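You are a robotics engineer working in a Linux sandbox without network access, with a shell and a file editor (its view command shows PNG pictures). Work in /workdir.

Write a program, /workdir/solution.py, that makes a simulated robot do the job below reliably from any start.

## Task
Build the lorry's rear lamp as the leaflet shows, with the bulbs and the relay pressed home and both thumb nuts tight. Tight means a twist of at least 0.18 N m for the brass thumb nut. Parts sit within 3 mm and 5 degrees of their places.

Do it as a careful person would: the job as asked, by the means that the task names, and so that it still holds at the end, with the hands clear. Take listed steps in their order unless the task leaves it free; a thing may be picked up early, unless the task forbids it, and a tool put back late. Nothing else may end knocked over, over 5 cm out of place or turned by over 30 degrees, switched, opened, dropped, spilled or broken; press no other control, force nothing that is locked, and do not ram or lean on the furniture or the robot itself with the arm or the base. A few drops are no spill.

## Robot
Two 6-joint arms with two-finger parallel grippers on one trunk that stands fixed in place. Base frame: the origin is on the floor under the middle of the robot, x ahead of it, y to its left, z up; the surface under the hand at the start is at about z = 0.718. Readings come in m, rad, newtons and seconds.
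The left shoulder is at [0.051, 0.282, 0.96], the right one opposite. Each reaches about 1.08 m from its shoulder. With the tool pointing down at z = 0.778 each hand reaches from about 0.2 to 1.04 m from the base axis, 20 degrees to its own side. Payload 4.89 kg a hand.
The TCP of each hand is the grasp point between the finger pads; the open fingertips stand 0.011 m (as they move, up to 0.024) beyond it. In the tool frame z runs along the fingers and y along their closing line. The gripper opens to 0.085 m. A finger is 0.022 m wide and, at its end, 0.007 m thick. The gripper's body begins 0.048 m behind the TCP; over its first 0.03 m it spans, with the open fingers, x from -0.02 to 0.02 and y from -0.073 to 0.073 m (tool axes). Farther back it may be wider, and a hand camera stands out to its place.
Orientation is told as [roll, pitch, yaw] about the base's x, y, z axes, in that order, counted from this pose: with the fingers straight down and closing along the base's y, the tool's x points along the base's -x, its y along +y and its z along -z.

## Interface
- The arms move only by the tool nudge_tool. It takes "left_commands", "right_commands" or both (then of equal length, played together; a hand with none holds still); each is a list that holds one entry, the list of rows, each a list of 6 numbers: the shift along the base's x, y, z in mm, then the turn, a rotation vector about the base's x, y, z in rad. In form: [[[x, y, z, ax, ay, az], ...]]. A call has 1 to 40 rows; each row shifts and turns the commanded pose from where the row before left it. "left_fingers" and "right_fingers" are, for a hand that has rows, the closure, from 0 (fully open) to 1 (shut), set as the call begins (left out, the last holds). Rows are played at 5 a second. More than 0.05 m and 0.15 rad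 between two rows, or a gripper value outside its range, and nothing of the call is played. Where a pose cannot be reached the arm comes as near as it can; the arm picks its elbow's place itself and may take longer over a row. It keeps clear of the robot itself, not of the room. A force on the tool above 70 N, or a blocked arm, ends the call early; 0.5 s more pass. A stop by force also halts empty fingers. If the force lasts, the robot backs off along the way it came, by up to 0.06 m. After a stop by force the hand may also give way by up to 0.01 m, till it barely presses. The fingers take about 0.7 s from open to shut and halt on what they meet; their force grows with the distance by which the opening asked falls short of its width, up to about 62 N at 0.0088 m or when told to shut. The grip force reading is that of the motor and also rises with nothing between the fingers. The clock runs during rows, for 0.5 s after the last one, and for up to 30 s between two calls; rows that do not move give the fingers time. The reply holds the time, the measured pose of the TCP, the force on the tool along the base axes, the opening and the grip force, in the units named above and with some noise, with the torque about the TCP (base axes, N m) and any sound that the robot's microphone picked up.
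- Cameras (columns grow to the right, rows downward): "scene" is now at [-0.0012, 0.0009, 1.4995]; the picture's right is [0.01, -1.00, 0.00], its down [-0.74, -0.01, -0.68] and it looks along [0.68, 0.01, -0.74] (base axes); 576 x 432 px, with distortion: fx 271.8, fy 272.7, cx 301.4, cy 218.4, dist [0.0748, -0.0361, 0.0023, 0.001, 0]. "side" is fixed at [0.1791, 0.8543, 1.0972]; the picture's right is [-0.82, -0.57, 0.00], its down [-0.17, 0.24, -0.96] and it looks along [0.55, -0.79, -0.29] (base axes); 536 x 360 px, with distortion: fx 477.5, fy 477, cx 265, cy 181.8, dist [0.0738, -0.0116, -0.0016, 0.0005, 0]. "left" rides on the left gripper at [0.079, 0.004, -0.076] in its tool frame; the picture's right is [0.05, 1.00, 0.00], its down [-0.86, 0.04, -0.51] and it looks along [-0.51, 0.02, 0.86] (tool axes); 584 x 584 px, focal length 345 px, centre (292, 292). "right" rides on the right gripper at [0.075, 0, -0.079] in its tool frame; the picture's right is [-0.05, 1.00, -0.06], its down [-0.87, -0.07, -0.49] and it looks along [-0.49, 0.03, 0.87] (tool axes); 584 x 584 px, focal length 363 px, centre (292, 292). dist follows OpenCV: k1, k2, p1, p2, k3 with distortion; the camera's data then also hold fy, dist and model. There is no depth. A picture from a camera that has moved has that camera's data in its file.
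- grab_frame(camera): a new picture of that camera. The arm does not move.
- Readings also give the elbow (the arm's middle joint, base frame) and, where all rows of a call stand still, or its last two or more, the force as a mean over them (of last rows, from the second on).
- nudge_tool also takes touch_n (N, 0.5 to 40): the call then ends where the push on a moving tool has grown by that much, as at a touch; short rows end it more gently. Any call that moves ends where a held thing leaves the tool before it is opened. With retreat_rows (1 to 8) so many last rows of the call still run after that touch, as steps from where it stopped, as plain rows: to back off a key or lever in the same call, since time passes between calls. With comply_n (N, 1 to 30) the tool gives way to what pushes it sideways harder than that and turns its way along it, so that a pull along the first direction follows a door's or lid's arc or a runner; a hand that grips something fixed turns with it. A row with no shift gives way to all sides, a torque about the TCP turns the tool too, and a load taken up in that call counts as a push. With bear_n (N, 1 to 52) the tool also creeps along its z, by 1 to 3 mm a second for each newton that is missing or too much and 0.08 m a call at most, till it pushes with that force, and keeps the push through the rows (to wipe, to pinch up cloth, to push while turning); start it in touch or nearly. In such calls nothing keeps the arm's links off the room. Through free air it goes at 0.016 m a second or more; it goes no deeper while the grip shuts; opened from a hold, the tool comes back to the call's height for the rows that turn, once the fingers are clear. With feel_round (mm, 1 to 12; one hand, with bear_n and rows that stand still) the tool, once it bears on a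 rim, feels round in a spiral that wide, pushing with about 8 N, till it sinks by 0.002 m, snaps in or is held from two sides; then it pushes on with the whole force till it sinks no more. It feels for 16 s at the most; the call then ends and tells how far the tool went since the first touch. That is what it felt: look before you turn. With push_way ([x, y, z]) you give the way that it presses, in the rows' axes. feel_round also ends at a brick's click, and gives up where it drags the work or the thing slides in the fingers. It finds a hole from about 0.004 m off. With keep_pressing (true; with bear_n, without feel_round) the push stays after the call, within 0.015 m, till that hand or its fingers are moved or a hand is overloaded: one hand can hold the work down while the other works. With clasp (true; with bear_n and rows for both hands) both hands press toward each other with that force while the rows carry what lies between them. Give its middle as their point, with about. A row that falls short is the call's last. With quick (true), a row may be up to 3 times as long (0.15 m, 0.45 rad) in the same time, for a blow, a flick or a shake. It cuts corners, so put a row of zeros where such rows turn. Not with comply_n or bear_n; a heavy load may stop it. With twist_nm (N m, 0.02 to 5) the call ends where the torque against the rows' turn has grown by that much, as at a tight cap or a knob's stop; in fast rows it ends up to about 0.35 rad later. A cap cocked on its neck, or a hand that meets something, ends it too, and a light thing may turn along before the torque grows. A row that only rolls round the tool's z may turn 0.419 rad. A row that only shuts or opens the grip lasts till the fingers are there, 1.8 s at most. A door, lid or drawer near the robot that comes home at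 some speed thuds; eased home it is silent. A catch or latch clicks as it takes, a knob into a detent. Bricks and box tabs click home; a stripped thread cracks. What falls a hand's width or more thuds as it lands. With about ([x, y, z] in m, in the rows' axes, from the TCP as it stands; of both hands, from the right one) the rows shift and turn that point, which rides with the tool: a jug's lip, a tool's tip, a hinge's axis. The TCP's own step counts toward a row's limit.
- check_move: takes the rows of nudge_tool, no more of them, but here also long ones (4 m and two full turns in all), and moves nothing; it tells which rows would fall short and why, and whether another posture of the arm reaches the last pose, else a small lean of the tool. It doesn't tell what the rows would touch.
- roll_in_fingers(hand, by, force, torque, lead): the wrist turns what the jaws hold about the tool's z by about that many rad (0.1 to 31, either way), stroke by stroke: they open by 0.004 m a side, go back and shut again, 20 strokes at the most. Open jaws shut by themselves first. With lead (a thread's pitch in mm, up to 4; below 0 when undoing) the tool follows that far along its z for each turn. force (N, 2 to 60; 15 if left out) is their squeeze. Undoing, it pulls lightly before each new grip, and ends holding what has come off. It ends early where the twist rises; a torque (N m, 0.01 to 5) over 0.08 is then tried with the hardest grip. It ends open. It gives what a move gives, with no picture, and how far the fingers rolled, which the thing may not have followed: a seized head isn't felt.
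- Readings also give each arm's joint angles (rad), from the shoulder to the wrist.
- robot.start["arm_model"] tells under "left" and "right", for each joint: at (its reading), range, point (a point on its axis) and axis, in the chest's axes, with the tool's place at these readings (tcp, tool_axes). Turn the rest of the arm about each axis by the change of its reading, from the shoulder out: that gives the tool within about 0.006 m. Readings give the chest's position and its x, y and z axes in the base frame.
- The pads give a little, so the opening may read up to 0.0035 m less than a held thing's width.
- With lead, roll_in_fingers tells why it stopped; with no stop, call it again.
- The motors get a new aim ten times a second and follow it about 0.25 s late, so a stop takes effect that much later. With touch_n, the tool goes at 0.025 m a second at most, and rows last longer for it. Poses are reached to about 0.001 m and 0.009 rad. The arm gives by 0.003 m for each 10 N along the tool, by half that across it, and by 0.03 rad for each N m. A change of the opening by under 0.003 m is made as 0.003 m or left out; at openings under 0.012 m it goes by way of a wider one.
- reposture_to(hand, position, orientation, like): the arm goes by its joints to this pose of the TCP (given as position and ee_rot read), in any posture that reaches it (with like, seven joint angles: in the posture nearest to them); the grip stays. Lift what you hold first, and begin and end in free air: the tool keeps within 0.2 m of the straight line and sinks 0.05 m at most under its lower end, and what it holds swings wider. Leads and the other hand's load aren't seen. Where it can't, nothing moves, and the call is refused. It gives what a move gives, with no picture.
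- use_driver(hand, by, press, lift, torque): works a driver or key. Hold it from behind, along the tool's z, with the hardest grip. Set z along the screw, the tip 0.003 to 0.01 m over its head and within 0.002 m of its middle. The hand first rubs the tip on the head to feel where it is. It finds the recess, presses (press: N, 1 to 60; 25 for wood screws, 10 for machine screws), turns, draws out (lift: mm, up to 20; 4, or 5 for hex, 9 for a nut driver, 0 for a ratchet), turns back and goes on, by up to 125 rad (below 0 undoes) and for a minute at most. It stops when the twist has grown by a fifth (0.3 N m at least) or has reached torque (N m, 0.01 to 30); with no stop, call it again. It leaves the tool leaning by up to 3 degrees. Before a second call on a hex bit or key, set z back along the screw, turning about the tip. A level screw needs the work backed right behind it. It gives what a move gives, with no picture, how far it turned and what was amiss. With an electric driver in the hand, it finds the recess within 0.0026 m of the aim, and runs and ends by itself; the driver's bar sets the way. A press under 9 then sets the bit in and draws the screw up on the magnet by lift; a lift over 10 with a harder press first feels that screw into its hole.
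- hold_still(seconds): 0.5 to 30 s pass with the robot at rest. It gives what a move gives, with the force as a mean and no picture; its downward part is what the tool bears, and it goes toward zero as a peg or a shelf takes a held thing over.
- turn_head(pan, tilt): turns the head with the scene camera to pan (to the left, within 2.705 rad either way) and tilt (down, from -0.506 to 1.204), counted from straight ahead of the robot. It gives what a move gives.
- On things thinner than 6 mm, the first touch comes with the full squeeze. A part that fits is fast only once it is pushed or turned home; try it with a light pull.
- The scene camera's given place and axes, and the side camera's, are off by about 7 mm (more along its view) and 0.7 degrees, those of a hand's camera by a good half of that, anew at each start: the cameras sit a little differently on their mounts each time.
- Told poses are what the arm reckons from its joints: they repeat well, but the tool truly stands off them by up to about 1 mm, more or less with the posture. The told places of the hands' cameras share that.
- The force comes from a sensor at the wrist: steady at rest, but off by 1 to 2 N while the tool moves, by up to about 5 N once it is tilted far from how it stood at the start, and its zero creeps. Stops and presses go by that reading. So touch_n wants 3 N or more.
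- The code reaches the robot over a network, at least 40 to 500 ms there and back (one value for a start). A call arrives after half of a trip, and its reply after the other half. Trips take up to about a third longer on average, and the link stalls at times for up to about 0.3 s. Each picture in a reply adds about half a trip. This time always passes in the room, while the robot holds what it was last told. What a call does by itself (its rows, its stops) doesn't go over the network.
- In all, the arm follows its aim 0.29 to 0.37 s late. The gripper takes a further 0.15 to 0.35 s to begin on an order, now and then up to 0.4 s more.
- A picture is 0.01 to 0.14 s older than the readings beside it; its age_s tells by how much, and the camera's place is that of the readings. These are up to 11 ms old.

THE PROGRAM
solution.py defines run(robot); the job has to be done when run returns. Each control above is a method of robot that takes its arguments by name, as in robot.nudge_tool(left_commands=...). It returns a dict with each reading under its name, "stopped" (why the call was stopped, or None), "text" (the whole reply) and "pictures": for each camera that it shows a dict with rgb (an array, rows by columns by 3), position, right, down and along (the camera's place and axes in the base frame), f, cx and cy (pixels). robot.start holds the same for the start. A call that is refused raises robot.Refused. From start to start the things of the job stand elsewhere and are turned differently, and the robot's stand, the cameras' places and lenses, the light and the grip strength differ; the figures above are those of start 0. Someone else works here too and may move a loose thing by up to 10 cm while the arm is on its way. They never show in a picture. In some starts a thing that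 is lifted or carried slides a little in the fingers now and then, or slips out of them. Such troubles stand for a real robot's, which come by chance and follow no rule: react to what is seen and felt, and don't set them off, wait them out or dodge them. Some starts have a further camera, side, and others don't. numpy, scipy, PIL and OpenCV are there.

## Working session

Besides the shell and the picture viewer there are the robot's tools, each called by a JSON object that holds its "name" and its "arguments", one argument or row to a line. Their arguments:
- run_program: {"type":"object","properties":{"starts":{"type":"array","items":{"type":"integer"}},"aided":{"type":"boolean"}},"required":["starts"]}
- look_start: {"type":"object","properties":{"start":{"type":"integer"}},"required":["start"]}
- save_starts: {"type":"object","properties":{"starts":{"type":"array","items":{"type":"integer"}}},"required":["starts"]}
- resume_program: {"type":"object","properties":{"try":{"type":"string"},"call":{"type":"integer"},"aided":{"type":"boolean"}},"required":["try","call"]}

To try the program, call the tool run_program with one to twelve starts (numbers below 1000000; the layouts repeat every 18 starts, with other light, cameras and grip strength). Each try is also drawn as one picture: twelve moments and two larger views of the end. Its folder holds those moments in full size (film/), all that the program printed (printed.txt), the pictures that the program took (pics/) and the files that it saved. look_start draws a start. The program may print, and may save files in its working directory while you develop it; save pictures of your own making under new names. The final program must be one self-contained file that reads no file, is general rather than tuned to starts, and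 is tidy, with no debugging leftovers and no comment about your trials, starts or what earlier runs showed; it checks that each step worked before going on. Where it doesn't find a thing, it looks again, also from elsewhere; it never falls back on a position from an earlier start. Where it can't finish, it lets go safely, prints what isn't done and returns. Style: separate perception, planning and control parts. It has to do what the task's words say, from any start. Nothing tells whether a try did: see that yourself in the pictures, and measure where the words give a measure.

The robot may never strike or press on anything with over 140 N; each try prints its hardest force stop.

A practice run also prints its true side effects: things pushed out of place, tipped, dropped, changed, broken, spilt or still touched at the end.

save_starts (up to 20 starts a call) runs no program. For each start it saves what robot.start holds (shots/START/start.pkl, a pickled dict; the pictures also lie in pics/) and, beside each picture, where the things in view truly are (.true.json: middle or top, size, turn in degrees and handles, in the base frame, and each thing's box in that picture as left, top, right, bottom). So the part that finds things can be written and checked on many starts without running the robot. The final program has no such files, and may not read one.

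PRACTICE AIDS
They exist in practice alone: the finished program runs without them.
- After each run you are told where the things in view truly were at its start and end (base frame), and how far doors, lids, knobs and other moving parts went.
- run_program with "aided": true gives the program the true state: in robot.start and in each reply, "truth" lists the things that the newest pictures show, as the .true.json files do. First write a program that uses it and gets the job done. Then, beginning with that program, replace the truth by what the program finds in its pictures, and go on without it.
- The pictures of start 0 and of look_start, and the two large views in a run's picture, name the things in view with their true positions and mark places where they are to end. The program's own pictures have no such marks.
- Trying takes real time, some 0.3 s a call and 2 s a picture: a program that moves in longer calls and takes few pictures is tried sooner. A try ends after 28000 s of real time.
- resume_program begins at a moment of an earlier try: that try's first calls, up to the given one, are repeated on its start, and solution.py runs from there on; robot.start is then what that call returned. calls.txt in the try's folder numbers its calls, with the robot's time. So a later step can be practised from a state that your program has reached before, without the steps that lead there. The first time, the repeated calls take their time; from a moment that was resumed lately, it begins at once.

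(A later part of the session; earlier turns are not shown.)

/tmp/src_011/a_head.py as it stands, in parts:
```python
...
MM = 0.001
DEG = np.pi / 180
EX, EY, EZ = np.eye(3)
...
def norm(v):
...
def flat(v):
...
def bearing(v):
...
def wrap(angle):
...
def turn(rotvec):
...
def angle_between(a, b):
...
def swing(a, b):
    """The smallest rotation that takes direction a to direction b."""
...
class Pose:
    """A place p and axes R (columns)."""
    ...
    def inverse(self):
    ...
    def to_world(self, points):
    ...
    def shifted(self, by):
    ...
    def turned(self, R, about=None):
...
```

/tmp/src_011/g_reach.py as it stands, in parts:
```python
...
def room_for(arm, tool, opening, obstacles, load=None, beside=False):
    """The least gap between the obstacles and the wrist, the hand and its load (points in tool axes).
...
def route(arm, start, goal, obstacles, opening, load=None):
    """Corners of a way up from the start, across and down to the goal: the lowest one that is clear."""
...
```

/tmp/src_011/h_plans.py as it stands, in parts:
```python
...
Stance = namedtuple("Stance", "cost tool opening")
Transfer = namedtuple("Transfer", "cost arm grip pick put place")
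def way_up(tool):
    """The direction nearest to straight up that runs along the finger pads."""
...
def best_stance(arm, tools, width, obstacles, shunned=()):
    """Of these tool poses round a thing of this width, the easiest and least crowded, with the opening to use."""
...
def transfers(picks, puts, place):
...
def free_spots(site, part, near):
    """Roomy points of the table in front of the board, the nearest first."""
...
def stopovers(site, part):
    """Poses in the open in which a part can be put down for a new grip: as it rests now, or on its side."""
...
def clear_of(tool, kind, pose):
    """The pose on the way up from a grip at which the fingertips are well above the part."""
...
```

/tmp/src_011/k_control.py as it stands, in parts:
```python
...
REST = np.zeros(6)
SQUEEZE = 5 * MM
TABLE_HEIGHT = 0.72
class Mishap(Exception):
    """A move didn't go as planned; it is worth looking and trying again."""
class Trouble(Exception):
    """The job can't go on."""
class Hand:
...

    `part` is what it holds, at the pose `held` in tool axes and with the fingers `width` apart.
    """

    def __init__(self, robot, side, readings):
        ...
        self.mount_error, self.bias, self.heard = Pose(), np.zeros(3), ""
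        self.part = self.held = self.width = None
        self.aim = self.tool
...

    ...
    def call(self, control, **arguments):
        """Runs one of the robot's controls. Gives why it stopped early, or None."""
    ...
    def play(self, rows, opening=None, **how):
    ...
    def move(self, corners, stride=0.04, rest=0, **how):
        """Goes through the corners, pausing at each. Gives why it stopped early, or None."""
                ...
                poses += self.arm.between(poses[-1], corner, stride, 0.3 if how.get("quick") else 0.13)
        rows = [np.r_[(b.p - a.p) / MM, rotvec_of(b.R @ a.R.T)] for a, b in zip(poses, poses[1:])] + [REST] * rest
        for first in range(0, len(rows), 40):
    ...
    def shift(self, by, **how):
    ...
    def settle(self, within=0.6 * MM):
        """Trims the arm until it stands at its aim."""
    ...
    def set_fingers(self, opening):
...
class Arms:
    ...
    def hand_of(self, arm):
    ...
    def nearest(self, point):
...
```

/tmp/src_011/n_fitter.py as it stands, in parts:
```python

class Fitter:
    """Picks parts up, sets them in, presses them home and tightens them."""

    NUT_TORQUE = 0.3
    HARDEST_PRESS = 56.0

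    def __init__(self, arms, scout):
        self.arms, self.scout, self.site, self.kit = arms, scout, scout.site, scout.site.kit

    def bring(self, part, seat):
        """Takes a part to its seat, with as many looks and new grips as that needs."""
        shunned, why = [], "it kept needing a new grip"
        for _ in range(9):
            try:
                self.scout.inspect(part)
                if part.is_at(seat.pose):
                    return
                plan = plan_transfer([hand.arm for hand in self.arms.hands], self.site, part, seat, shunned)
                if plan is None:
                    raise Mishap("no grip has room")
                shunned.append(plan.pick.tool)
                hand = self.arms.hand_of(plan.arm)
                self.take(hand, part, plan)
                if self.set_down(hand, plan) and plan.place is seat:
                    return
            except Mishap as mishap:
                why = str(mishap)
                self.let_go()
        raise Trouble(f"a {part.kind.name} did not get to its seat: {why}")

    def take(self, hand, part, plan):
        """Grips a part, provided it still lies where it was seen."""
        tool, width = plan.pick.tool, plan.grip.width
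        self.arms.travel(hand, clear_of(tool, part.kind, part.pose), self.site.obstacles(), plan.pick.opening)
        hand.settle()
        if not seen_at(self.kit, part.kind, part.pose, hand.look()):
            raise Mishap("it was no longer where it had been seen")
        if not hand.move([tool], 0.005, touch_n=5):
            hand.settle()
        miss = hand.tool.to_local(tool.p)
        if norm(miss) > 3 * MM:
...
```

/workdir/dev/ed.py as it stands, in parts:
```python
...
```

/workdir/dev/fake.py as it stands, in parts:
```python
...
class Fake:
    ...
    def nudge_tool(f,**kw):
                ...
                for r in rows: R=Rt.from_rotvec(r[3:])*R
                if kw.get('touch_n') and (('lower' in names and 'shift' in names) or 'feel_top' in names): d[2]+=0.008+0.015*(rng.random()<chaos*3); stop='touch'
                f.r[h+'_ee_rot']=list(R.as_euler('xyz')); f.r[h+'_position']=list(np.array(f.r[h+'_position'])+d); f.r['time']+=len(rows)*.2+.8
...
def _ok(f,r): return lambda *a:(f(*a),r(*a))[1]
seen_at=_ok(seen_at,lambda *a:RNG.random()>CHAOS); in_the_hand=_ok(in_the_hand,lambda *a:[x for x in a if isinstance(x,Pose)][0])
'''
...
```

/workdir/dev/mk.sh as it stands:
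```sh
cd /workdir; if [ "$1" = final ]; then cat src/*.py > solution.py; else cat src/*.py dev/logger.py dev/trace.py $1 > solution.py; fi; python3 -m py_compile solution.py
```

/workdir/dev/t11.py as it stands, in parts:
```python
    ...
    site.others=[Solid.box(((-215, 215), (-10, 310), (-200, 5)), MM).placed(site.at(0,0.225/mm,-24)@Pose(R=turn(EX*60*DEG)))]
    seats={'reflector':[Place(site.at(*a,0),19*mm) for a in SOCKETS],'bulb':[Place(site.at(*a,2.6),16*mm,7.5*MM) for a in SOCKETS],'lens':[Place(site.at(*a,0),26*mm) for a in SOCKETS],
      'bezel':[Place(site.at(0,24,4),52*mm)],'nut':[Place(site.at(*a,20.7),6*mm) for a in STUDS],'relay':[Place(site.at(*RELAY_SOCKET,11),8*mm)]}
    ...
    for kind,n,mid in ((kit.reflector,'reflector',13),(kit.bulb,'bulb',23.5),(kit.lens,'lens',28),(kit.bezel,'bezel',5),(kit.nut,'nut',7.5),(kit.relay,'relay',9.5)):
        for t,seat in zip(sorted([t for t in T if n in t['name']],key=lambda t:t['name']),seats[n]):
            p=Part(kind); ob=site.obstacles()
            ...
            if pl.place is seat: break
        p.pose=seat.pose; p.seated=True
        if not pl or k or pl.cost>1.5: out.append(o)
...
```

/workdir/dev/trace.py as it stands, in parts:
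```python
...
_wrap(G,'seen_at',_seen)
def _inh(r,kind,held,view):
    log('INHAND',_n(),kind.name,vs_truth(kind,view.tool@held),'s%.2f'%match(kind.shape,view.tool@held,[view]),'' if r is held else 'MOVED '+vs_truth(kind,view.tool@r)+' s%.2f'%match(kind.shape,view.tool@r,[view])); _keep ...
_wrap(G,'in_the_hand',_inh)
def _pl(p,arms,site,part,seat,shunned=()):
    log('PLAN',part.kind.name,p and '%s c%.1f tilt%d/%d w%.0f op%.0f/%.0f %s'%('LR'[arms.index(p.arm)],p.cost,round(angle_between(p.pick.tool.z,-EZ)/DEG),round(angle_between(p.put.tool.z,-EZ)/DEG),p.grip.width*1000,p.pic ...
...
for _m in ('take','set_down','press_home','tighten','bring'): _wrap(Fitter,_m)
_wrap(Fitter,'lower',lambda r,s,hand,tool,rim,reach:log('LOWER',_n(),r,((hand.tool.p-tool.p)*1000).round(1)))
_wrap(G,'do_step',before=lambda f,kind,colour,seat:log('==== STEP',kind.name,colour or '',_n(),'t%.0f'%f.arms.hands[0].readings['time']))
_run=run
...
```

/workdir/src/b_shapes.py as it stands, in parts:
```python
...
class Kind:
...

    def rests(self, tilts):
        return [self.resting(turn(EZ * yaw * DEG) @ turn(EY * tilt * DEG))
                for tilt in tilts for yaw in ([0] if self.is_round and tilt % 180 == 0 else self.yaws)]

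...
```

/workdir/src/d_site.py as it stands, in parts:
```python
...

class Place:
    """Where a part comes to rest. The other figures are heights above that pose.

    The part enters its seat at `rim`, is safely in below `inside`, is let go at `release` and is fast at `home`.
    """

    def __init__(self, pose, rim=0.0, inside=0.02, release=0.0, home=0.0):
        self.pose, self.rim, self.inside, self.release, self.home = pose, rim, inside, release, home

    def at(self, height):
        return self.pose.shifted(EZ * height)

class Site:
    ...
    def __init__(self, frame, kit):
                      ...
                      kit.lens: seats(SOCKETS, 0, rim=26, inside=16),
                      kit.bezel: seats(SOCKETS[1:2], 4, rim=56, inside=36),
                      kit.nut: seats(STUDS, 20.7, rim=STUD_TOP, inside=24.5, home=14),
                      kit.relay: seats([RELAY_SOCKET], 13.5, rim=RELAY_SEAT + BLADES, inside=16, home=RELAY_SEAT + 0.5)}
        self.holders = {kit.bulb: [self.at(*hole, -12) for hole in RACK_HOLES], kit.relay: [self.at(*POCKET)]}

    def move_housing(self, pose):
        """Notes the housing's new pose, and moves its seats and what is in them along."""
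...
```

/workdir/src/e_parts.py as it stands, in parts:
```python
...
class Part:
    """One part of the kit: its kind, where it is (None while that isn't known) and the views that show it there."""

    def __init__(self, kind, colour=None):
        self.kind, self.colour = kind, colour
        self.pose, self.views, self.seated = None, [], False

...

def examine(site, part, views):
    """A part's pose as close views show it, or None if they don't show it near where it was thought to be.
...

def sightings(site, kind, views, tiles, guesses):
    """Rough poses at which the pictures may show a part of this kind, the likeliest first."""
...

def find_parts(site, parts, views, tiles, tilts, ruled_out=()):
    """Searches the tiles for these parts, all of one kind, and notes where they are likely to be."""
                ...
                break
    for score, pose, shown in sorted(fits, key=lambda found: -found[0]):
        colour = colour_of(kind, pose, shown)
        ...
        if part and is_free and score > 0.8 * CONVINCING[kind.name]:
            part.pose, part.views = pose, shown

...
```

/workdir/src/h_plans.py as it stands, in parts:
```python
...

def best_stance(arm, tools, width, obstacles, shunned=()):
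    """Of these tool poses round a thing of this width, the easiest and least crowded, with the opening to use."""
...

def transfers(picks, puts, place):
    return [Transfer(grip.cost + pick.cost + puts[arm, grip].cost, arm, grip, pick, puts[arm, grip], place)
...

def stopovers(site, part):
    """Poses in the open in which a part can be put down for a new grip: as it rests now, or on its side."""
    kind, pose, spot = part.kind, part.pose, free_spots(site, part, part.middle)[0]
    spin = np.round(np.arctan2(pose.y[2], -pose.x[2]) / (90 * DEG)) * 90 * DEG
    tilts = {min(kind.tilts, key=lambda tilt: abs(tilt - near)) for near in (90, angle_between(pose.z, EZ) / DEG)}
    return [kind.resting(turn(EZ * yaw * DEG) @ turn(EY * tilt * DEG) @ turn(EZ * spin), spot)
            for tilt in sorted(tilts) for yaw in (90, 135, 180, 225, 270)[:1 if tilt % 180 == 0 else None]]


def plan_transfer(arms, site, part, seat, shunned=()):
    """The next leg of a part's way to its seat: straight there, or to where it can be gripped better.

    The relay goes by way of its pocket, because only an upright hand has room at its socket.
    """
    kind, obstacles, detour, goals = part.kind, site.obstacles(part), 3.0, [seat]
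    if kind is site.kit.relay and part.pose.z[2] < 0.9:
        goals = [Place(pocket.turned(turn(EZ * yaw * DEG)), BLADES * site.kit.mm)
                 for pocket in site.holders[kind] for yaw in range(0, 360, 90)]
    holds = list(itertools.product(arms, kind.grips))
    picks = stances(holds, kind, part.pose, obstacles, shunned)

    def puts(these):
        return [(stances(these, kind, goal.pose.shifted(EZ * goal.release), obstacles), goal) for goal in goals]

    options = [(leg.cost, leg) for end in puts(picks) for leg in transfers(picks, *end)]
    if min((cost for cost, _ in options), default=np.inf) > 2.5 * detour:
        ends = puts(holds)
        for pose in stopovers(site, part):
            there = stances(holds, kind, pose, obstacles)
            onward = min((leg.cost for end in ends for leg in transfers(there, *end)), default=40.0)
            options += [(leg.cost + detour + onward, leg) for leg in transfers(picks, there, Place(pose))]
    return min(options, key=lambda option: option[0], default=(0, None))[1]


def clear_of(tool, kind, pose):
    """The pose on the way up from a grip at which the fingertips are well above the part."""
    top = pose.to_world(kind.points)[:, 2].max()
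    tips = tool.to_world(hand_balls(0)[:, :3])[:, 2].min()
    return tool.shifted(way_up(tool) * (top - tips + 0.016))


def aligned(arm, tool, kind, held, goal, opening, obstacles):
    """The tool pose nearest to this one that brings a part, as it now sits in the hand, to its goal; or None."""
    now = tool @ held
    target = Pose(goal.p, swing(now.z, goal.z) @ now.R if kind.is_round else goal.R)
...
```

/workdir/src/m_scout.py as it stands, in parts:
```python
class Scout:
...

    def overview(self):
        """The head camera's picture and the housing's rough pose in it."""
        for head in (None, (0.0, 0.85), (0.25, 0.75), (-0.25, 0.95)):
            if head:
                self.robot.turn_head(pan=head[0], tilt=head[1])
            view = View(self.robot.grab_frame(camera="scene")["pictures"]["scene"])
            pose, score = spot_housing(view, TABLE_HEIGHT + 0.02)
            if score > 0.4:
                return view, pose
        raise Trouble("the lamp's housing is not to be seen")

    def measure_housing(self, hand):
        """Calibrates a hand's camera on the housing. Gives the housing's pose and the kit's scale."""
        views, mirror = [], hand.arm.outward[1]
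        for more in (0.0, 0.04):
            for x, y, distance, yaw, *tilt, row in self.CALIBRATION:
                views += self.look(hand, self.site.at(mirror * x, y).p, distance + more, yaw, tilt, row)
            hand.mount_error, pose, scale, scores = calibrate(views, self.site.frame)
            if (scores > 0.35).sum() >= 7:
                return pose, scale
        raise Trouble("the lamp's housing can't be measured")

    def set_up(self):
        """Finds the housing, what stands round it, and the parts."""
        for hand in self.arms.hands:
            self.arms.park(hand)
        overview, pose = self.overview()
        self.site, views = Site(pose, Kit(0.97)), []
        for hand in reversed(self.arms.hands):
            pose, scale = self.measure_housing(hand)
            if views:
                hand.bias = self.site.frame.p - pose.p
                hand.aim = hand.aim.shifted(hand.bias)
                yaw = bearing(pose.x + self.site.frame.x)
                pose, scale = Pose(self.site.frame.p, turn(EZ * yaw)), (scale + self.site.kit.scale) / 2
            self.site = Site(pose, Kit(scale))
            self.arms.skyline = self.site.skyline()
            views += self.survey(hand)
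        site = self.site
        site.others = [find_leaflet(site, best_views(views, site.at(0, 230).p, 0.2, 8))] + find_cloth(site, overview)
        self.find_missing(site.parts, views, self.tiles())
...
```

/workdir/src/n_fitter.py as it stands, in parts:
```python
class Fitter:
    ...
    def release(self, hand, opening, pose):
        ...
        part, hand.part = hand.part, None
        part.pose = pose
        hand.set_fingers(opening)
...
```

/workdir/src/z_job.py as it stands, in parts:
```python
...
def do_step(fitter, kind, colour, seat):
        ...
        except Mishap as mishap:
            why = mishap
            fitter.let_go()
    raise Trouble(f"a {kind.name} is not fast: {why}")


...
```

```bash
cd /workdir; python3 - <<'E'
exec(open('/workdir/dev/ed.py').read())
f='src/e_parts.py'
between(f,'def examine(','def sightings(','''def look_into(site, kind, guess, views):
    """Fits a part that may have tumbled from the guess. Gives its pose and match.

    A pose that is unlike the guess, or in which the part can't rest by itself, needs more evidence.
    """
    def merit(found):
        as_expected = found[0].z @ guess.z > 0.85
        return is_possible(site, kind, found[0]) * explained(kind.shape, found[0], views) * (1.25 if as_expected else 1)

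    fits = [pin_down(site, kind, guess, views)]
    if kind is not site.kit.bezel:
        fits += [found for found in any_way_up(site, kind, kind.middle(guess), views) if merit(found) > 1.2 * merit(fits[0])]
    pose, score = max(fits, key=merit)
    if kind is site.kit.relay:
        pose, score = right_way_round(site, pose, views)
    rests = np.isclose(angle_between(pose.z, EZ) / DEG, (0, *kind.tilts), atol=4).any()
    return pose, score * (merit((pose, score)) > (18 if rests else 42))


def examine(site, part, views):
    """A part's pose as close views show it, or None if they don't show it near where it was thought to be."""
    pose, score = look_into(site, part.kind, part.pose, [mask_lenses(site, part, view) for view in views])
    if score > CONVINCING[part.kind.name] and part.colour in (None, colour_of(part.kind, pose, views)):
        return pose
    return None


''')
between(f,'def find_parts(','    for score, pose, shown in sorted','''def find_parts(site, parts, views, tiles, thorough=False, ruled_out=()):
    """Searches the tiles for these parts, all of one kind, and notes where they are likely to be.

    A thorough search also finds what lies another way up or on top of something.
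    """
    kit, kind, obstacles, spots, fits = site.kit, parts[0].kind, site.obstacles(), list(ruled_out), []
    holders = site.holders.get(kind, [])
    lifts = (0, 10, 24, 56) if thorough else (np.ptp(RIBS[0][2]) * (kind is kit.bezel),)
    rests = [rest.shifted(EZ * lift * kit.mm) for rest in kind.rests(kind.tilts[:None if thorough else 1]) for lift in lifts]
    for guess in holders + sightings(site, kind, views, tiles, rests):
        spot = kind.middle(guess)
        if obstacles.distances(spot[None])[0] < -2 * MM or any(norm(spot - other) < 0.012 for other in spots):
            continue
        shown = best_views(views, spot, kind.radius, 3, obstacles)
        if shown and any(part.colour in (None, colour_of(kind, guess, shown)) for part in parts):
            pose, score = (look_into if thorough else pin_down)(site, kind, guess, shown)
            is_new = all(norm(kind.middle(pose) - other) > 0.006 for other in ruled_out)
            fits.append((is_new * score * (0.5 + shine(pose, shown) if kind is kit.bulb else 1), pose, shown))
            spots.append(spot)
            if len(fits) > len(holders) + 2 * len(parts) + (10 if thorough else 3):
                break
''')
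sub(f,'''            part.pose, part.views = pose, shown''','''            part.pose = pose''')
sub(f,'''"""One part of the kit: its kind, where it is (None while that isn't known) and the views that show it there."""''','''"""One part of the kit: its kind, its colour if that matters, and its pose (None while that isn't known)."""''')
sub(f,'self.pose, self.views, self.seated = None, [], False','self.pose, self.seated = None, False')

f='src/m_scout.py'
between(f,'    def overview(self):',None,'''    def overview(self):
        """The head camera's picture, with the arms out of the way, and the housing's rough pose in it."""
        for hand in self.arms.hands:
            self.arms.park(hand)
        for head in (None, (0.0, 0.85), (0.25, 0.75), (-0.25, 0.95)):
            if head:
                self.robot.turn_head(pan=head[0], tilt=head[1])
            view = View(self.robot.grab_frame(camera="scene")["pictures"]["scene"])
            pose, score = spot_housing(view, TABLE_HEIGHT + 0.02)
            if score > 0.4:
                return view, pose
        raise Trouble("the lamp's housing is not to be seen")

    def measure_housing(self, hand):
        """Calibrates a hand's camera on the housing. Gives the housing's pose and the kit's scale."""
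        guess = self.site.housing
        for farther in (0.0, 0.04, 0.02):
            views = []
            for x, y, distance, yaw, *tilt, row in self.CALIBRATION:
                target = guess.to_world(np.array([hand.arm.outward[1] * x, y, 0]) * self.site.kit.mm)
                views += self.look(hand, target, distance + farther, yaw, tilt, row)
            hand.mount_error, pose, scale, scores = calibrate(views, guess)
            if (scores > 0.35).sum() >= 7:
                return pose, scale
            guess = self.overview()[1]
        raise Trouble("the lamp's housing can't be measured")

    def set_up(self):
        """Finds the housing, what stands round it, and the parts."""
        overview, pose = self.overview()
        self.site, views = Site(pose, Kit(0.97)), []
        for hand in reversed(self.arms.hands):
            pose, scale = self.measure_housing(hand)
            if not views:
                self.site = Site(pose, Kit(scale))
            elif norm(self.site.frame.p - pose.p) < 4 * MM:
                hand.bias = self.site.frame.p - pose.p
                hand.aim = hand.aim.shifted(hand.bias)
                frame = Pose(self.site.frame.p, turn(EZ * bearing(pose.x + self.site.frame.x)))
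                self.site = Site(frame, Kit((scale + self.site.kit.scale) / 2))
            self.arms.skyline = self.site.skyline()
            views += self.survey(hand)
        site = self.site
        site.others = [find_leaflet(site, best_views(views, site.at(0, 230).p, 0.2, 8))] + find_cloth(site, overview)
        self.follow_housing()
        for thorough, kind in itertools.product((False, True), dict.fromkeys(part.kind for part in site.parts)):
            missing = [part for part in site.parts if part.kind is kind and not part.pose]
            tiles = self.tiles(site.cradle.p, 0.16) if kind is site.kit.bezel and not thorough else self.tiles()
            if missing:
                find_parts(site, missing, views, tiles, thorough)
        return site

    def follow_housing(self):
        """Looks whether the housing, which lies loose, has moved, and notes where to."""
        site = self.site
        for reach in (0.006, 0.03, 0.12):
            views = self.look(self.arms.working, site.housing.p, 0.28 + 0.5 * reach, row=-0.15)
            pose = housing_near(site, views, reach)
            if pose:
                if norm(pose.p - site.housing.p) > 0.4 * MM or angle_between(pose.x, site.housing.x) > 0.15 * DEG:
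                    site.move_housing(pose)
                return
        raise Trouble("the lamp's housing is no longer to be seen")

    def survey(self, hand, yaw=0):
        return [view for x, y in self.SURVEY
                for view in self.look(hand, self.site.at(hand.arm.outward[1] * x, y, -15).p, 0.3, yaw, (0, 15), -0.2)]

    def tiles(self, near=np.zeros(3), within=np.inf):
        """The middles of squares that cover the table, or the part of it near a point."""
        spots = [self.site.at(x, y).p for x in range(-495, 590, 90) for y in range(-300, 420, 90) if abs(x) > 160 or y < 250]
        return [self.site.floor(spot) for spot in spots if norm(flat(spot - near)) < within]

    def search(self, part, attempt, tried):
        """Looks for a part: first round where it last was, then all over the table."""
        if attempt < 2 and tried:
            hand, spot = self.arms.nearest(tried[0]), self.site.floor(tried[0])
            views = [view for yaw, tilt in ((-45, 15), (45, 15), (0, -10))
                     for view in self.look(hand, spot, 0.3, yaw + 50 * attempt, (0, tilt), -0.15)]
            tiles = self.tiles(spot, 0.19)
        else:
            views = [view for hand in self.arms.hands for view in self.survey(hand, 30 * (attempt % 3 - 1))]
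            tiles = self.tiles()
        find_parts(self.site, [part], views, tiles, True, tried[1:])

    def close_ups(self, part, aside):
        """A steep view of a part, and a slanting one from about the side on which its tilt shows best."""
        hand, distance = self.arms.nearest(part.middle), 0.175 + 0.55 * part.kind.radius
        across = hand.arm.outward[1] * wrap(2 * bearing(part.pose.z) + np.pi) / 2 / DEG
        yaw = aside + (across if abs(part.pose.z[2]) < 0.7 else 30)
        slanting = self.look(hand, part.middle, distance + 0.02, yaw, (0, -20), -0.2)
        return self.look(hand, part.middle, distance, yaw - np.copysign(70, yaw), (0, 0), -0.3) + slanting

    def inspect(self, part, earlier_looks):
        """Measures a part from close by, each time from other sides, and searches for it if it isn't where it was."""
        tried = []
        for attempt in range(6):
            if part.pose:
                tried.append(part.middle)
                views = self.close_ups(part, (0, -25, 25)[(earlier_looks + attempt) % 3])
                part.pose = examine(self.site, part, views) if views else None
                if part.pose:
                    return
            if attempt < 5:
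                self.search(part, attempt, tried)
        raise Trouble(f"a {part.kind.name} is not to be found")

    def sees_in(self, part, seat, height=0.0):
        """Whether the working hand, from where it is, sees the part at this height in its seat."""
        view = self.arms.working.look()
        self.follow_housing()
        part.pose = seat.at(height)
        return seen_at(self.site.kit, part.kind, part.pose, mask_lenses(self.site, part, view))
''')

f='src/d_site.py'
between(f,'class Place:','    def at(self, height)','''class Place:
    """Where a part comes to rest. The other figures are heights above that pose.

    The part enters its seat at `rim`, is safely in below `inside`, is let go at `release` and is fast at `home`.
    The bezel meets a second rim at `ledge`.
    """

    def __init__(self, pose, rim=0.01, inside=0.05, release=0.0, home=0.0, ledge=None):
        self.pose, self.rim, self.inside, self.release, self.home, self.ledge = pose, rim, inside, release, home, ledge

''')
sub(f,'4, rim=56, inside=36)','4, rim=56, ledge=STUD_TOP, inside=9)')
sub(f,'13.5, rim=RELAY_SEAT + BLADES, inside=16,','14.5, rim=RELAY_SEAT + BLADES, inside=16,')
sub(f,'''kit.relay: [self.at(*POCKET)]}
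''','''kit.relay: [self.at(*POCKET)]}
        self.cradle = self.at(0, np.mean(RIBS[0][1]), RIBS[0][2][1])
''')

f='src/h_plans.py'
between(f,'def best_stance(','def transfers(','''def best_stance(arm, tools, width, obstacles, shunned=(), release=0.0):
    """Of these tool poses round a thing of this width, the easiest and least crowded, with the opening to use.

    The fingers open `release` above that pose.
    """
    best = Stance(np.inf, None, None)
    for cost, tool in sorted(((strain(arm, tool), tool) for tool in tools), key=lambda option: option[0]):
        if cost + 0.15 >= best.cost:
            break
        cost += sum(3 for other in shunned if norm(other.p - tool.p) < 0.015 and norm(other.R - tool.R) < 0.5)
        shut = room_for(arm, tool, width, obstacles)
        if shut < 1.2 * MM:
            continue
        for margin, price in ((16 * MM, 0.0), (10 * MM, 0.3), (6 * MM, 1.2)) if width else ((0, 0),):
            opening = min(width + margin, OPEN)
            beside = min(room_for(arm, tool.shifted(way_up(tool) * (release + rise)), opening, obstacles, beside=True)
                         for rise in (0, 0.025))
            total = cost + price + (2 * MM / shut) ** 2 + (5 * MM / max(beside, 1e-6)) ** 2
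            if total < best.cost and beside > 1.2 * MM:
                best = Stance(total, tool, opening)
            if beside > 9 * MM:
                break
    return best


def stances(holds, kind, place, obstacles, shunned=()):
    """For each pair of arm and grip that can have a part at this place, the best way to."""
    pose = place.pose
    if kind.is_round:
        pose = Pose(pose.p, turn(EZ * bearing(pose.z)) @ turn(EY * angle_between(pose.z, EZ)))
    spun = [pose @ spin for spin in kind.spins]
    found = {(arm, grip): best_stance(arm, [at @ grip.pose for at in spun], grip.width, obstacles, shunned, place.release)
             for arm, grip in holds}
    return {hold: stance for hold, stance in found.items() if stance.tool}


''')
between(f,'def stopovers(','def clear_of(','''def stopovers(site, part):
    """Places in the open where a part can be put down for a new grip: as it usually rests, as it is now, or on its side."""
    kind, pose, spot = part.kind, part.pose, free_spots(site, part, part.middle)[0]
    if kind is site.kit.bezel:
        return [Place(site.cradle)]
    spin = turn(EZ * np.round(np.arctan2(pose.y[2], -pose.x[2]) / (90 * DEG)) * 90 * DEG)
    tilts = {min(kind.tilts, key=lambda tilt: abs(tilt - near)) for near in (0, 90, angle_between(pose.z, EZ) / DEG)}
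    return [Place(kind.resting(rest.R @ spin, spot)) for rest in kind.rests(sorted(tilts), range(0, 360, 45))]


def plan_transfer(arms, site, part, seat, shunned=()):
    """The next leg of a part's way to its seat: straight there, or to where it can be gripped better."""
    kind, obstacles, detour = part.kind, site.obstacles(part), 3.0
    holds = list(itertools.product(arms, kind.grips))
    picks = stances(holds, kind, Place(part.pose), obstacles, shunned)
    options = [(leg.cost, leg) for leg in transfers(picks, stances(picks, kind, seat, obstacles), seat)]
    if min((cost for cost, _ in options), default=np.inf) > 2.5 * detour:
        ends = stances(holds, kind, seat, obstacles)
        for place in stopovers(site, part):
            there = stances(holds, kind, place, obstacles)
            onward = min((leg.cost for leg in transfers(there, ends, seat)), default=40 + awkwardness(place.pose))
            options += [(leg.cost + detour + onward, leg) for leg in transfers(picks, there, place)]
    return min(options, key=lambda option: option[0], default=(0, None))[1]


def awkwardness(pose):
    """How far a resting part is from being stood up: least if it is upright, next if its top points at the robot."""
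    return 10 * (1 - pose.z[2]) + 5 * pose.z[0]


def plan_aside(arm, grip, site, part):
    """Where an arm can put down the part that it holds, as a transfer without a pick."""
    obstacles, here = site.obstacles(part), {(arm, grip): Stance(0, None, None)}
    legs = [leg for place in stopovers(site, part)
            for leg in transfers(here, stances(here, part.kind, place, obstacles), place)]
    as_it_is = Place(part.kind.resting(part.pose.R, free_spots(site, part, part.middle)[0]))
    put = Stance(0, as_it_is.pose @ grip.pose, min(grip.width + 0.01, OPEN))
    return min(legs, key=lambda leg: leg.cost + awkwardness(leg.place.pose), default=Transfer(0, arm, grip, None, put, as_it_is))


''')
between(f,'''

def aligned(''',None,'')

f='src/b_shapes.py'
sub(f,'''    def rests(self, tilts):
        return [self.resting(turn(EZ * yaw * DEG) @ turn(EY * tilt * DEG))
                for tilt in tilts for yaw in ([0] if self.is_round and tilt % 180 == 0 else self.yaws)]''','''    def rests(self, tilts, yaws=None):
        return [self.resting(turn(EZ * yaw * DEG) @ turn(EY * tilt * DEG))
                for tilt in tilts for yaw in ([0] if self.is_round and tilt % 180 == 0 else yaws or self.yaws)]''')
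E
tail -12 src/h_plans.py; sed -n 1,20p dev/lay.py
```

```text
    legs = [leg for place in stopovers(site, part)
            for leg in transfers(here, stances(here, part.kind, place, obstacles), place)]
    as_it_is = Place(part.kind.resting(part.pose.R, free_spots(site, part, part.middle)[0]))
    put = Stance(0, as_it_is.pose @ grip.pose, min(grip.width + 0.01, OPEN))
    return min(legs, key=lambda leg: leg.cost + awkwardness(leg.place.pose), default=Transfer(0, arm, grip, None, put, as_it_is))


def clear_of(tool, kind, pose):
    """The pose on the way up from a grip at which the fingertips are well above the part."""
    top = pose.to_world(kind.points)[:, 2].max()
    tips = tool.to_world(hand_balls(0)[:, :3])[:, 2].min()
    return tool.shifted(way_up(tool) * (top - tips + 0.016))
exec(open('/workdir/dev/lib.py').read())
import json
def layout(s):
    seen={}
    for c in ['scene','side','left','right']:
        try: d=json.load(open(f'/workdir/shots/{s}/pics/000_{c}.true.json'))
        except: continue
        for t in d['things']: seen[(t['name'],tuple(t['centre']))]=t
    T=list(seen.values()); h=[t for t in T if 'housing' in t['name']][0]; sc=h['size'][0]/0.33
    S=Pose(np.r_[h['centre'][:2],h['foot_top_z'][0]+0.015*sc],turn(EZ*h['yaw']*DEG))
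    return Site(S,Kit(sc)),T
if __name__=='__main__':
  for s in range(18):
    site,T=layout(s); out=[]
    for t in sorted(T,key=lambda t:t['name'].split()[-1]):
        n=t['name'].split()[-1]
        if n in('housing','board'): continue
        out.append('%s(%d,%d%s)'%(n[:3],*drawn(site,t['centre'])[:2],' t%d'%t['tilt'] if t.get('tilt') not in (0,80,81,90,None) else ''))
    print(s,site.frame.p[:2],' '.join(out))
```

```bash
cd /workdir; python3 - <<'E'
exec(open('/workdir/dev/ed.py').read())
f='src/h_plans.py'
between(f,'        ends = stances(holds, kind, seat, obstacles)','def clear_of(','''        to_go = {hold: stance.cost for hold, stance in stances(holds, kind, seat, obstacles).items()}
        for place in stopovers(site, part):
            there = stances(holds, kind, place, obstacles)
            onward = detour + min((there[arm, grip].cost + grip.cost + to_go[arm, grip]
                                   for arm, grip in there.keys() & to_go.keys()), default=40.0)
            to_go.update({hold: min(stance.cost + onward, to_go.get(hold, np.inf)) for hold, stance in there.items()})
            options += [(leg.cost + onward, leg) for leg in transfers(picks, there, place)]
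    return min(options, key=lambda option: option[0], default=(0, None))[1]


def plan_aside(arm, grip, site, part):
    """Where an arm can put down the part that it holds: at a stopover, or else just as it is held."""
    obstacles, here = site.obstacles(part), {(arm, grip): Stance(0, None, None)}
    legs = [leg for place in stopovers(site, part)
            for leg in transfers(here, stances(here, part.kind, place, obstacles), place)]
    if not legs:
        pose = part.kind.resting(part.pose.R, free_spots(site, part, part.middle)[0])
        legs = transfers(here, {(arm, grip): Stance(0, pose @ grip.pose, min(grip.width + 0.01, OPEN))}, Place(pose))
    return min(legs, key=lambda leg: leg.cost - 5 * leg.place.pose.z[2])


''')
sub(f,'''"""Places in the open where a part can be put down for a new grip: as it usually rests, as it is now, or on its side."""''','''"""Places in the open where a part can be put down for a new grip, the upright ones first."""''')
f='src/k_control.py'
sub(f,'''`part` is what it holds, at the pose `held` in tool axes and with the fingers `width` apart.''','''`part` is what it holds, by `grip`, at the pose `held` in tool axes and with the fingers `width` apart.''')
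sub(f,'self.part = self.held = self.width = None','self.part = self.grip = self.held = self.width = None')
sub(f,'''        rows = [np.r_[(b.p''','''        return self.follow(poses[1:], rest, **how)

    def follow(self, path, rest=0, **how):
        """Goes through the poses of a path, five in a second. Gives why it stopped early, or None."""
        poses = [self.aim] + path
        rows = [np.r_[(b.p''')
open('/workdir/src/n_fitter.py','w').write('''

class Fitter:
    """Picks parts up, sets them in, presses them home and tightens them."""

    NUT_TORQUE = 0.3
    HARDEST_PRESS = 54.0

    def __init__(self, arms, scout):
        self.arms, self.scout, self.site, self.kit = arms, scout, scout.site, scout.site.kit

    def bring(self, part, seat):
        """Takes a part to its seat, with as many looks and new grips as that needs."""
        shunned, why = [], "it kept needing a new grip"
        for attempt in range(12):
            try:
                self.scout.inspect(part, attempt)
                if part.is_in(seat):
                    return
                plan = plan_transfer([hand.arm for hand in self.arms.hands], self.site, part, seat, shunned)
                if plan is None:
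                    raise Mishap("no grip has room")
                shunned.append(plan.pick.tool)
                hand = self.arms.hand_of(plan.arm)
                self.take(hand, part, plan)
                self.set_down(hand, plan)
                if plan.place is seat and self.scout.sees_in(part, seat):
                    return
            except Mishap as mishap:
                why = str(mishap)
                self.let_go()
                self.scout.follow_housing()
        raise Trouble(f"a {part.kind.name} did not get to its seat: {why}")

    def take(self, hand, part, plan):
        """Grips a part, provided it still lies where it was seen."""
        tool, width = plan.pick.tool, plan.grip.width
        self.arms.travel(hand, clear_of(tool, part.kind, part.pose), self.site.obstacles(), plan.pick.opening)
        hand.settle()
        if not seen_at(self.kit, part.kind, part.pose, mask_lenses(self.site, part, hand.look())):
            raise Mishap("it was no longer where it had been seen")
        if not hand.move([tool], 0.005, touch_n=5):
            hand.settle()
        if norm(hand.tool.p - tool.p) > 3 * MM:
            raise Mishap("the fingers did not get round it")
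        hand.set_fingers(width - SQUEEZE)
        if abs(hand.opening - width) > 3 * MM:
            hand.set_fingers(max(plan.pick.opening, hand.opening + 6 * MM))
            raise Mishap("the fingers did not close on it")
        miss = hand.tool.inverse() @ tool
        hand.part, hand.grip, hand.width = part, plan.grip, hand.opening
        hand.held = Pose(miss.p * (1, 0, 1), miss.R) @ plan.grip.pose.inverse()

    def set_down(self, hand, plan):
        """Sets the held part in its place and lets go. What sits fast in its seat, or is the bezel half on, stays there."""
        place, tool = plan.place, plan.put.tool @ (hand.held @ plan.grip.pose).inverse()
        above = tool.shifted(EZ * (place.rim + 0.016))
        is_there = norm(flat(tool.p - hand.aim.p)) < 0.01
        if not is_there or self.draw_out(hand, above):
            self.arms.travel(hand, above, self.site.obstacles(hand.part))
            height = self.lower(hand, tool, place)
            stays = -4 * MM < height < (place.rim - 6 * MM if place.ledge else place.inside)
            if not stays and self.draw_out(hand, above):
                raise Mishap("it would not go in")
            hand.shift(EZ * max(place.release - height, 0.5 * MM), stride=0.005)
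        self.release(hand, plan.put.opening, place.release)

    def draw_out(self, hand, above):
        """Lifts the held part, unless it proves to sit fast. Gives whether it came."""
        start = hand.aim
        if hand.move([above], 0.005, touch_n=7) and hand.holds:
            hand.move([start], 0.005, rest=1)
            return False
        return True

    def lower(self, hand, tool, place):
        """Lowers the held part till it rests, feeling for its seat if it lands short. Gives how high it then is."""
        def height():
            if not hand.holds:
                raise Mishap("it slipped out of the fingers")
            return (hand.tool.p - tool.p)[2]

        def touch_down():
            hand.shift(-EZ * (height() + 0.008), stride=0.003, touch_n=5)

        height()
        stopped = hand.move([tool.shifted(EZ * (place.rim + 0.008))], 0.005, touch_n=5)
        if not stopped:
            hand.settle()
        for rim in (place.rim, place.ledge) if place.ledge else ():
            stopped = stopped or hand.move([tool.shifted(EZ * (rim + 0.006))], 0.003, touch_n=5)
            stopped = stopped or hand.follow(wiggle(hand.aim, 0.01), touch_n=10)
        touch_down()
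        for reach in (4, 6):
            if height() > place.inside:
                hand.play([REST] * 2, bear_n=8, feel_round=reach, push_way=[0, 0, -1])
                hand.aim = Pose(hand.tool.p, hand.aim.R)
                touch_down()
        return height()

    def release(self, hand, opening, drop=0.0):
        """Opens the fingers, notes where the part will rest and lifts the hand clear of it."""
        part, hand.part = hand.part, None
        part.pose = (hand.tool @ hand.held).shifted(-drop * EZ)
        hand.set_fingers(opening)
        hand.move([clear_of(hand.aim, part.kind, part.pose)], 0.012, rest=1)

    def let_go(self):
        """Frees the working hand: what it still holds is put down in the open."""
        hand = self.arms.working
        if hand.part and hand.holds:
            hand.part.pose = hand.tool @ hand.held
            above = plan_aside(hand.arm, hand.grip, self.site, hand.part).put.tool.shifted(0.035 * EZ)
            hand.move(route(hand.arm, hand.aim, above, self.site.obstacles(hand.part), hand.opening, hand.load), 0.03, 1)
            if hand.holds:
                hand.shift(-0.05 * EZ, stride=0.003, touch_n=5)
        if hand.part:
            self.release(hand, hand.width + 0.012)
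        else:
            hand.shift(way_up(hand.aim) * 0.03, stride=0.012)

    def hover_over(self, point, width, part):
        """Brings an upright hand above a point that its fingertips are to reach. Gives the hand and that pose."""
        tools = [Pose(point + EZ * fingertip(width), turn(EZ * yaw * DEG) @ TOOL_DOWN) for yaw in range(0, 360, 15)]
        options = [(best_stance(hand.arm, tools, width, self.site.obstacles(part)), hand) for hand in self.arms.hands]
        stance, hand = min(options, key=lambda option: option[0].cost - (option[1] is self.arms.working))
        if not stance.tool:
            raise Trouble(f"there is no room for the hand at a {part.kind.name}")
        above = clear_of(stance.tool, part.kind, part.pose)
        self.arms.travel(hand, above, self.site.obstacles(), min(stance.opening, width + 0.01))
        hand.play([REST] * 3)
        hand.settle()
        return hand, stance.tool

    def press_home(self, part, seat):
        """Presses on a part's top with shut fingers, ever harder, till it has snapped in and well beyond."""
        hand, tool = self.hover_over(seat.at(seat.home + part.kind.height).p, 0.0, part)
        above, idle, enough, snapped = hand.aim, hand.force[2], self.HARDEST_PRESS, False

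        def feel_top():
            touched = hand.move([tool.shifted(-0.006 * EZ)], 0.002, touch_n=4)
            return (hand.tool.p - tool.p)[2] if touched else -np.inf

        if not -3 * MM < feel_top() < 4.5 * MM - seat.home:
            raise Mishap("it did not stand in its socket")
        for _ in range(18):
            stopped = hand.shift(-0.0025 * EZ)
            if not snapped and any(sound in hand.heard for sound in ("snap", "click")):
                snapped, enough = True, min(enough, hand.force[2] - idle + 12)
            if stopped or hand.force[2] - idle > enough:
                break
        hand.move([above], 0.01, rest=1)
        proud = feel_top()
        hand.move([above], 0.01, rest=1)
        if not -3 * MM < proud < (2.2 if snapped else 1.2) * MM:
            raise Mishap("it did not snap home")
        if not self.scout.sees_in(part, seat, seat.home):
            raise Mishap("it was not seen in its socket")

    def tighten(self, nut, seat):
        """Runs a thumb nut down its stud till it is tight on the bezel."""
        hand, tool = self.hover_over(seat.at(seat.home + 7 * self.kit.mm).p, nut.kind.grips[0].width, nut)
        stopped = None
        for _ in range(6):
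            upright = Pose(tool.p, swing(hand.aim.z, -EZ) @ hand.aim.R)
            if hand.move([upright], 0.004, touch_n=5) and norm(hand.tool.p - tool.p) > 3 * MM:
                raise Mishap("the fingers did not get round it")
            hand.settle()
            stopped = hand.call("roll_in_fingers", hand=hand.side, by=20, force=15, torque=self.NUT_TORQUE, lead=1.0)
            hand.aim = hand.tool
            if stopped:
                break
        hand.move([clear_of(hand.aim, nut.kind, seat.pose)], 0.012, rest=1)
        if "torque asked" not in (stopped or ""):
            raise Mishap("it did not come tight")
        if not self.scout.sees_in(nut, seat, seat.home):
            raise Mishap("it was not seen down on the bezel")
''')
f='src/h_plans.py'
open('/workdir/'+f,'a').write('''

def wiggle(tool, depth):
    """A slow path down by this much in small loops and swivels, on which a part finds its way over a rim."""
    seconds = np.arange(1, 120) / 5
    fade = np.clip(np.minimum(seconds, seconds[-1] - seconds), 0, 1)
    x, y, yaw = fade * np.sin(2 * np.pi * seconds / np.array([[1.7], [2.3], [3.1]]))
    shifts = np.column_stack([1.5 * MM * x, 1.5 * MM * y, -depth * seconds / seconds[-1]])
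    return [tool.shifted(shift).turned(turn(EZ * swivel * 0.7 * DEG)) for shift, swivel in zip(shifts, yaw)]
''')
f='src/z_job.py'
sub(f,'''            why = mishap
            fitter.let_go()
''','''            why = mishap
            fitter.let_go()
            fitter.scout.follow_housing()
''')
f='dev/trace.py'
between(f,'def _inh(','def _pl(','')
between(f,"_wrap(Fitter,'lower'","_wrap(G,'do_step'","""def _lb(s,hand,tool,place):
    if _R[0].truth is not None: hand.look(); log('INHAND',_n(),vs_truth(hand.part.kind,hand.tool@hand.held))
_wrap(Fitter,'lower',lambda r,s,hand,tool,place:log('LOWER',_n(),((hand.tool.p-tool.p)*1000).round(1)),_lb)
_wrap(Fitter,'draw_out',lambda r,s,hand,above:log('DRAW',_n(),r))
_wrap(Fitter,'let_go',before=lambda s:log('LETGO',_n()))
def _hn(r,site,views,reach):
    t=[t for t in (_R[0].truth or []) if 'housing' in t['name']]
    log('HOUSING',_n(),r and '%s %.2f s%.2f'%(drawn(site,r.p)[:2].round(1),wrap(bearing(r.x)-bearing(site.frame.x))/DEG,match(site.kit.housing,r,views)),t and drawn(site,np.array(t[0]['centre']))[:2].round(1)); _keep('housing',pose=r)
_wrap(G,'housing_near',_hn)
""")
f='dev/fake.py'
sub(f,"; in_the_hand=_ok(in_the_hand,lambda *a:[x for x in a if isinstance(x,Pose)][0])","; housing_near=_ok(housing_near,lambda site,*a:site.housing.shifted(RNG.normal(0,.0003,3)*(1,1,0)))")
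sub(f,"if kw.get('touch_n') and (('lower' in names and 'shift' in names) or 'feel_top' in names): d[2]+=0.008+","if kw.get('touch_n') and ('touch_down' in names or 'feel_top' in names): d[2]+=(0.008 if 'touch_down' in names else .006)+")
E
sh dev/mk.sh; (timeout 550 python3 dev/fake.py 0 > /tmp/a.txt 2>&1 & timeout 550 python3 dev/fake.py 5 0.02 > /tmp/b.txt 2>&1; wait); tail -5 /tmp/a.txt /tmp/b.txt; grep -E "^(PLAN|!!|====)" /tmp/fk0/log.txt | cut -c1-100
```

```text
==== STEP reflector  #82 t100
PLAN reflector L c0.4 tilt0/0 w47 op63/63 seat
==== STEP reflector  #102 t129
PLAN reflector L c0.4 tilt0/0 w47 op63/63 seat
==== STEP reflector  #122 t157
PLAN reflector L c1.6 tilt12/12 w47 op63/63 seat
==== STEP bulb  #142 t185
PLAN bulb L c0.5 tilt0/0 w24 op40/40 [-333. -243.  -17.]
PLAN bulb L c7.1 tilt55/25 w24 op40/40 seat
==== STEP bulb  #206 t273
PLAN bulb None
PLAN bulb None
PLAN bulb None
PLAN bulb None
PLAN bulb None
PLAN bulb None
PLAN bulb None
PLAN bulb None
PLAN bulb None
PLAN bulb None
PLAN bulb None
PLAN bulb None
!! bring Trouble a bulb did not get to its seat: no grip has room #290
!! do_step Trouble a bulb did not get to its seat: no grip has room #290tail: option used in invalid context -- 5
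```

```bash
cd /workdir; cat /tmp/a.txt /tmp/b.txt | tail; grep -E "^(PLAN|!!|====|EXAM)" /tmp/fk0/log.txt | sed -n '14,17p' | cut -c1-120; python3 - <<'E'
exec(open('/workdir/dev/ed.py').read())
f='dev/t11.py'
between(f,"    seats={'reflector'","    todo=[]","    site.parts=[]\n")
sub(f,'seats[n])','site.seats[kind])')
sub(f,'p.pose=seat.pose; p.seated','p.pose=seat.at(seat.home); p.seated')
E
(timeout 570 python3 dev/t11.py 0 1 2 3 4 5 6 7 8 > /tmp/a.txt 2>&1 & timeout 570 python3 dev/t11.py 9 10 11 12 13 14 15 16 17 > /tmp/b.txt 2>&1; wait); cat /tmp/a.txt /tmp/b.txt
```

```text
Stopped: a bulb did not get to its seat: no grip has room.
Not done: middle bulb, right bulb, left lens, middle lens, right lens, bezel, left thumb nut, right thumb nut, relay.
time 393.6000000000001 pics 106
The lamp is built.
time 887.0000000000005 pics 154
PLAN bulb L c7.1 tilt55/25 w24 op40/40 seat
==== STEP bulb  #206 t273
EXAMINE #210 bulb at[-275.4 35.2 -4.3] t80 err[ 8.5 -4.9 0.2] T80 s0.04
PLAN bulb None
0 95s bul L15.6/0/0/m10(6s) L0.5/0/0/m16(7s) L0.5/0/0/m16(7s) L0.5/0/0/m16(7s) | bul L10.0/0/0/m6(6s) L0.5/0/0/m16(7s) L0.5/0/0/m16(7s) L0.5/0/0/m16(7s) | bul L0.9/1/0/m16(4s) L0.5/0/0/m16(4s) L0.5/0/0/m16(4s) L0.5/0/0/m16(4s) | rel R1.1/0/0/m16(2s) R4.4/45/45/m16 R0.1/0/0/m16
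1 94s ref L1.6/0/0/m16 | bul R0.9/0/0/m16(7s) R0.6/0/0/m16(7s) R0.6/0/0/m16(7s) R0.6/0/0/m16(7s) | bul L3.3/0/0/m10(6s) L0.6/0/0/m16(6s) L0.6/0/0/m16(6s) L0.6/0/0/m16(6s) | bul L0.8/0/0/m16(6s) L0.6/0/0/m16(6s) L0.6/0/0/m16(6s) L0.6/0/0/m16(6s) | rel R4.3/35/55/m16(2s) R0.1/0/0/m16
2 33s bul L2.4/0/0/m10(6s) L6.9/45/35/m16 | bul L7.1/45/35/m16 | bul L2.3/0/0/m10(6s) R7.1/45/35/m16 | bez R1.7/20/20/m13 | rel R2.9/0/0/m16(3s) R4.2/45/45/m16(3s) R0.1/0/0/m16
3 30s bul L7.2/46/35/m16 | bul L1.6/1/20/m16(5s) L7.0/45/35/m16 | bul L1.2/0/0/m16(7s) R7.0/55/25/m16 | rel R6.2/35/55/m16 R0.1/0/0/m16
4 30s bul L7.3/45/35/m16 | bul L3.4/0/0/m10(6s) L7.3/55/25/m16 | bul L1.4/0/0/m16(6s) L7.3/55/25/m16 | bez L1.6/10/10/m15 | thu R3.2/35/35/m16 | rel R2.8/0/0/m16(2s) R4.3/45/45/m16(2s) R0.1/0/0/m16
5 25s bul L1.7/0/0/m10(6s) L7.1/55/25/m16 | bul L1.2/0/0/m16(6s) L7.1/55/25/m16 | bul L7.4/45/35/m16 | bez R1.9/20/20/m14 | rel R4.8/35/55/m10 R0.1/0/0/m16
6 33s bul NONE | bul L8.5/45/35/m16(5s) | bul L8.4/55/25/m16(4s) | len R1.5/12/12/m16 | rel R4.5/35/55/m16(3s) R0.4/0/0/m16
7 27s bul L7.0/55/25/m16 | bul L2.5/0/0/m10(6s) L7.0/55/25/m16 | bul L0.7/1/0/m16(4s) L7.1/55/25/m16 | rel R5.1/35/55/m10(2s) R0.1/0/0/m16
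8 50s bul L8.8/46/35/m16(5s) | bul L4.1/23/0/m16(5s) L8.6/55/25/m16(5s) | bul R2.3/0/0/m10(7s) R8.4/55/25/m16(8s) | rel R1.0/0/0/m10(2s) R4.4/45/45/m16(2s) R0.2/0/0/m16
9 26s bul L7.1/46/35/m16 | bul L8.7/45/35/m16(6s) | thu R3.5/35/35/m16 | rel R2.9/0/0/m16(2s) R4.2/45/45/m16(2s) R0.2/0/0/m16
10 29s bul L1.0/0/0/m16(5s) L7.0/55/25/m16 | bul L7.1/45/35/m16 | bul L9.1/45/35/m16(5s) | rel R6.0/45/45/m10(4s) R0.1/0/0/m16
11 82s ref L3.0/35/35/m16 | bul L1.2/0/0/m16(5s) L0.6/0/0/m16(5s) L0.6/0/0/m16(5s) L0.6/0/0/m16(5s) | bul L0.9/1/0/m16(5s) L0.6/0/0/m16(5s) L0.6/0/0/m16(5s) L0.6/0/0/m16(5s) | bul L1.3/0/0/m16(7s) L0.6/0/0/m16(6s) L0.6/0/0/m16(6s) L0.6/0/0/m16(6s) | len R1.6/13/24/m16 | bez R1.6/20/20/m16 | rel R2.9/0/0/m16 R4.5/35/55/m16 R0.1/0/0/m16
12 53s bul L7.0/56/25/m16 | bul L2.6/15/0/m16(8s) L8.5/55/25/m16(8s) | bul L0.7/0/0/m16(8s) R8.7/55/25/m16(8s) | rel R4.4/35/55/m16(4s) R0.1/0/0/m16
13 16s ref L2.1/15/35/m16 | bul L2.0/15/0/m16(4s) L6.7/45/35/m16 | bul L7.5/46/35/m16 | bul L6.9/45/35/m16 | rel R4.7/35/55/m16 R0.2/0/0/m16
14 31s bul L10.7/45/35/m10(6s) | bul L8.8/45/35/m16(6s) | bul L8.0/45/35/m16(4s) | bez L1.6/20/20/m15 | rel R2.6/0/0/m16 R4.2/35/55/m16 R0.1/0/0/m16
15 38s bul L2.1/15/0/m16(4s) L7.1/45/35/m16 | bul L2.8/0/0/m16(6s) L7.1/55/25/m16 | bul L0.8/0/0/m16(8s) R7.1/55/25/m16 | rel R0.4/0/0/m16 R4.3/45/45/m16 R0.1/0/0/m16
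16 30s ref L1.5/13/24/m16 | bul L7.6/45/35/m16(5s) | bul L1.1/0/0/m16(5s) L7.3/55/25/m16 | bul L2.3/23/0/m16(4s) L7.4/55/25/m16 | bez R1.8/20/20/m15 | rel R4.2/35/55/m16(3s) R0.1/0/0/m16
17 71s bul L3.1/15/20/m16(4s) L0.5/0/0/m16(4s) L0.5/0/0/m16(4s) L0.5/0/0/m16(4s) | bul L0.7/0/0/m16(4s) L0.6/0/0/m16(4s) L0.6/0/0/m16(4s) L0.6/0/0/m16(4s) | bul L0.8/1/0/m16(4s) L0.6/0/0/m16(4s) L0.6/0/0/m16(4s) L0.6/0/0/m16(4s) | rel R5.2/45/45/m16(3s) R4.4/35/55/m16(3s) R0.3/0/0/m16
```

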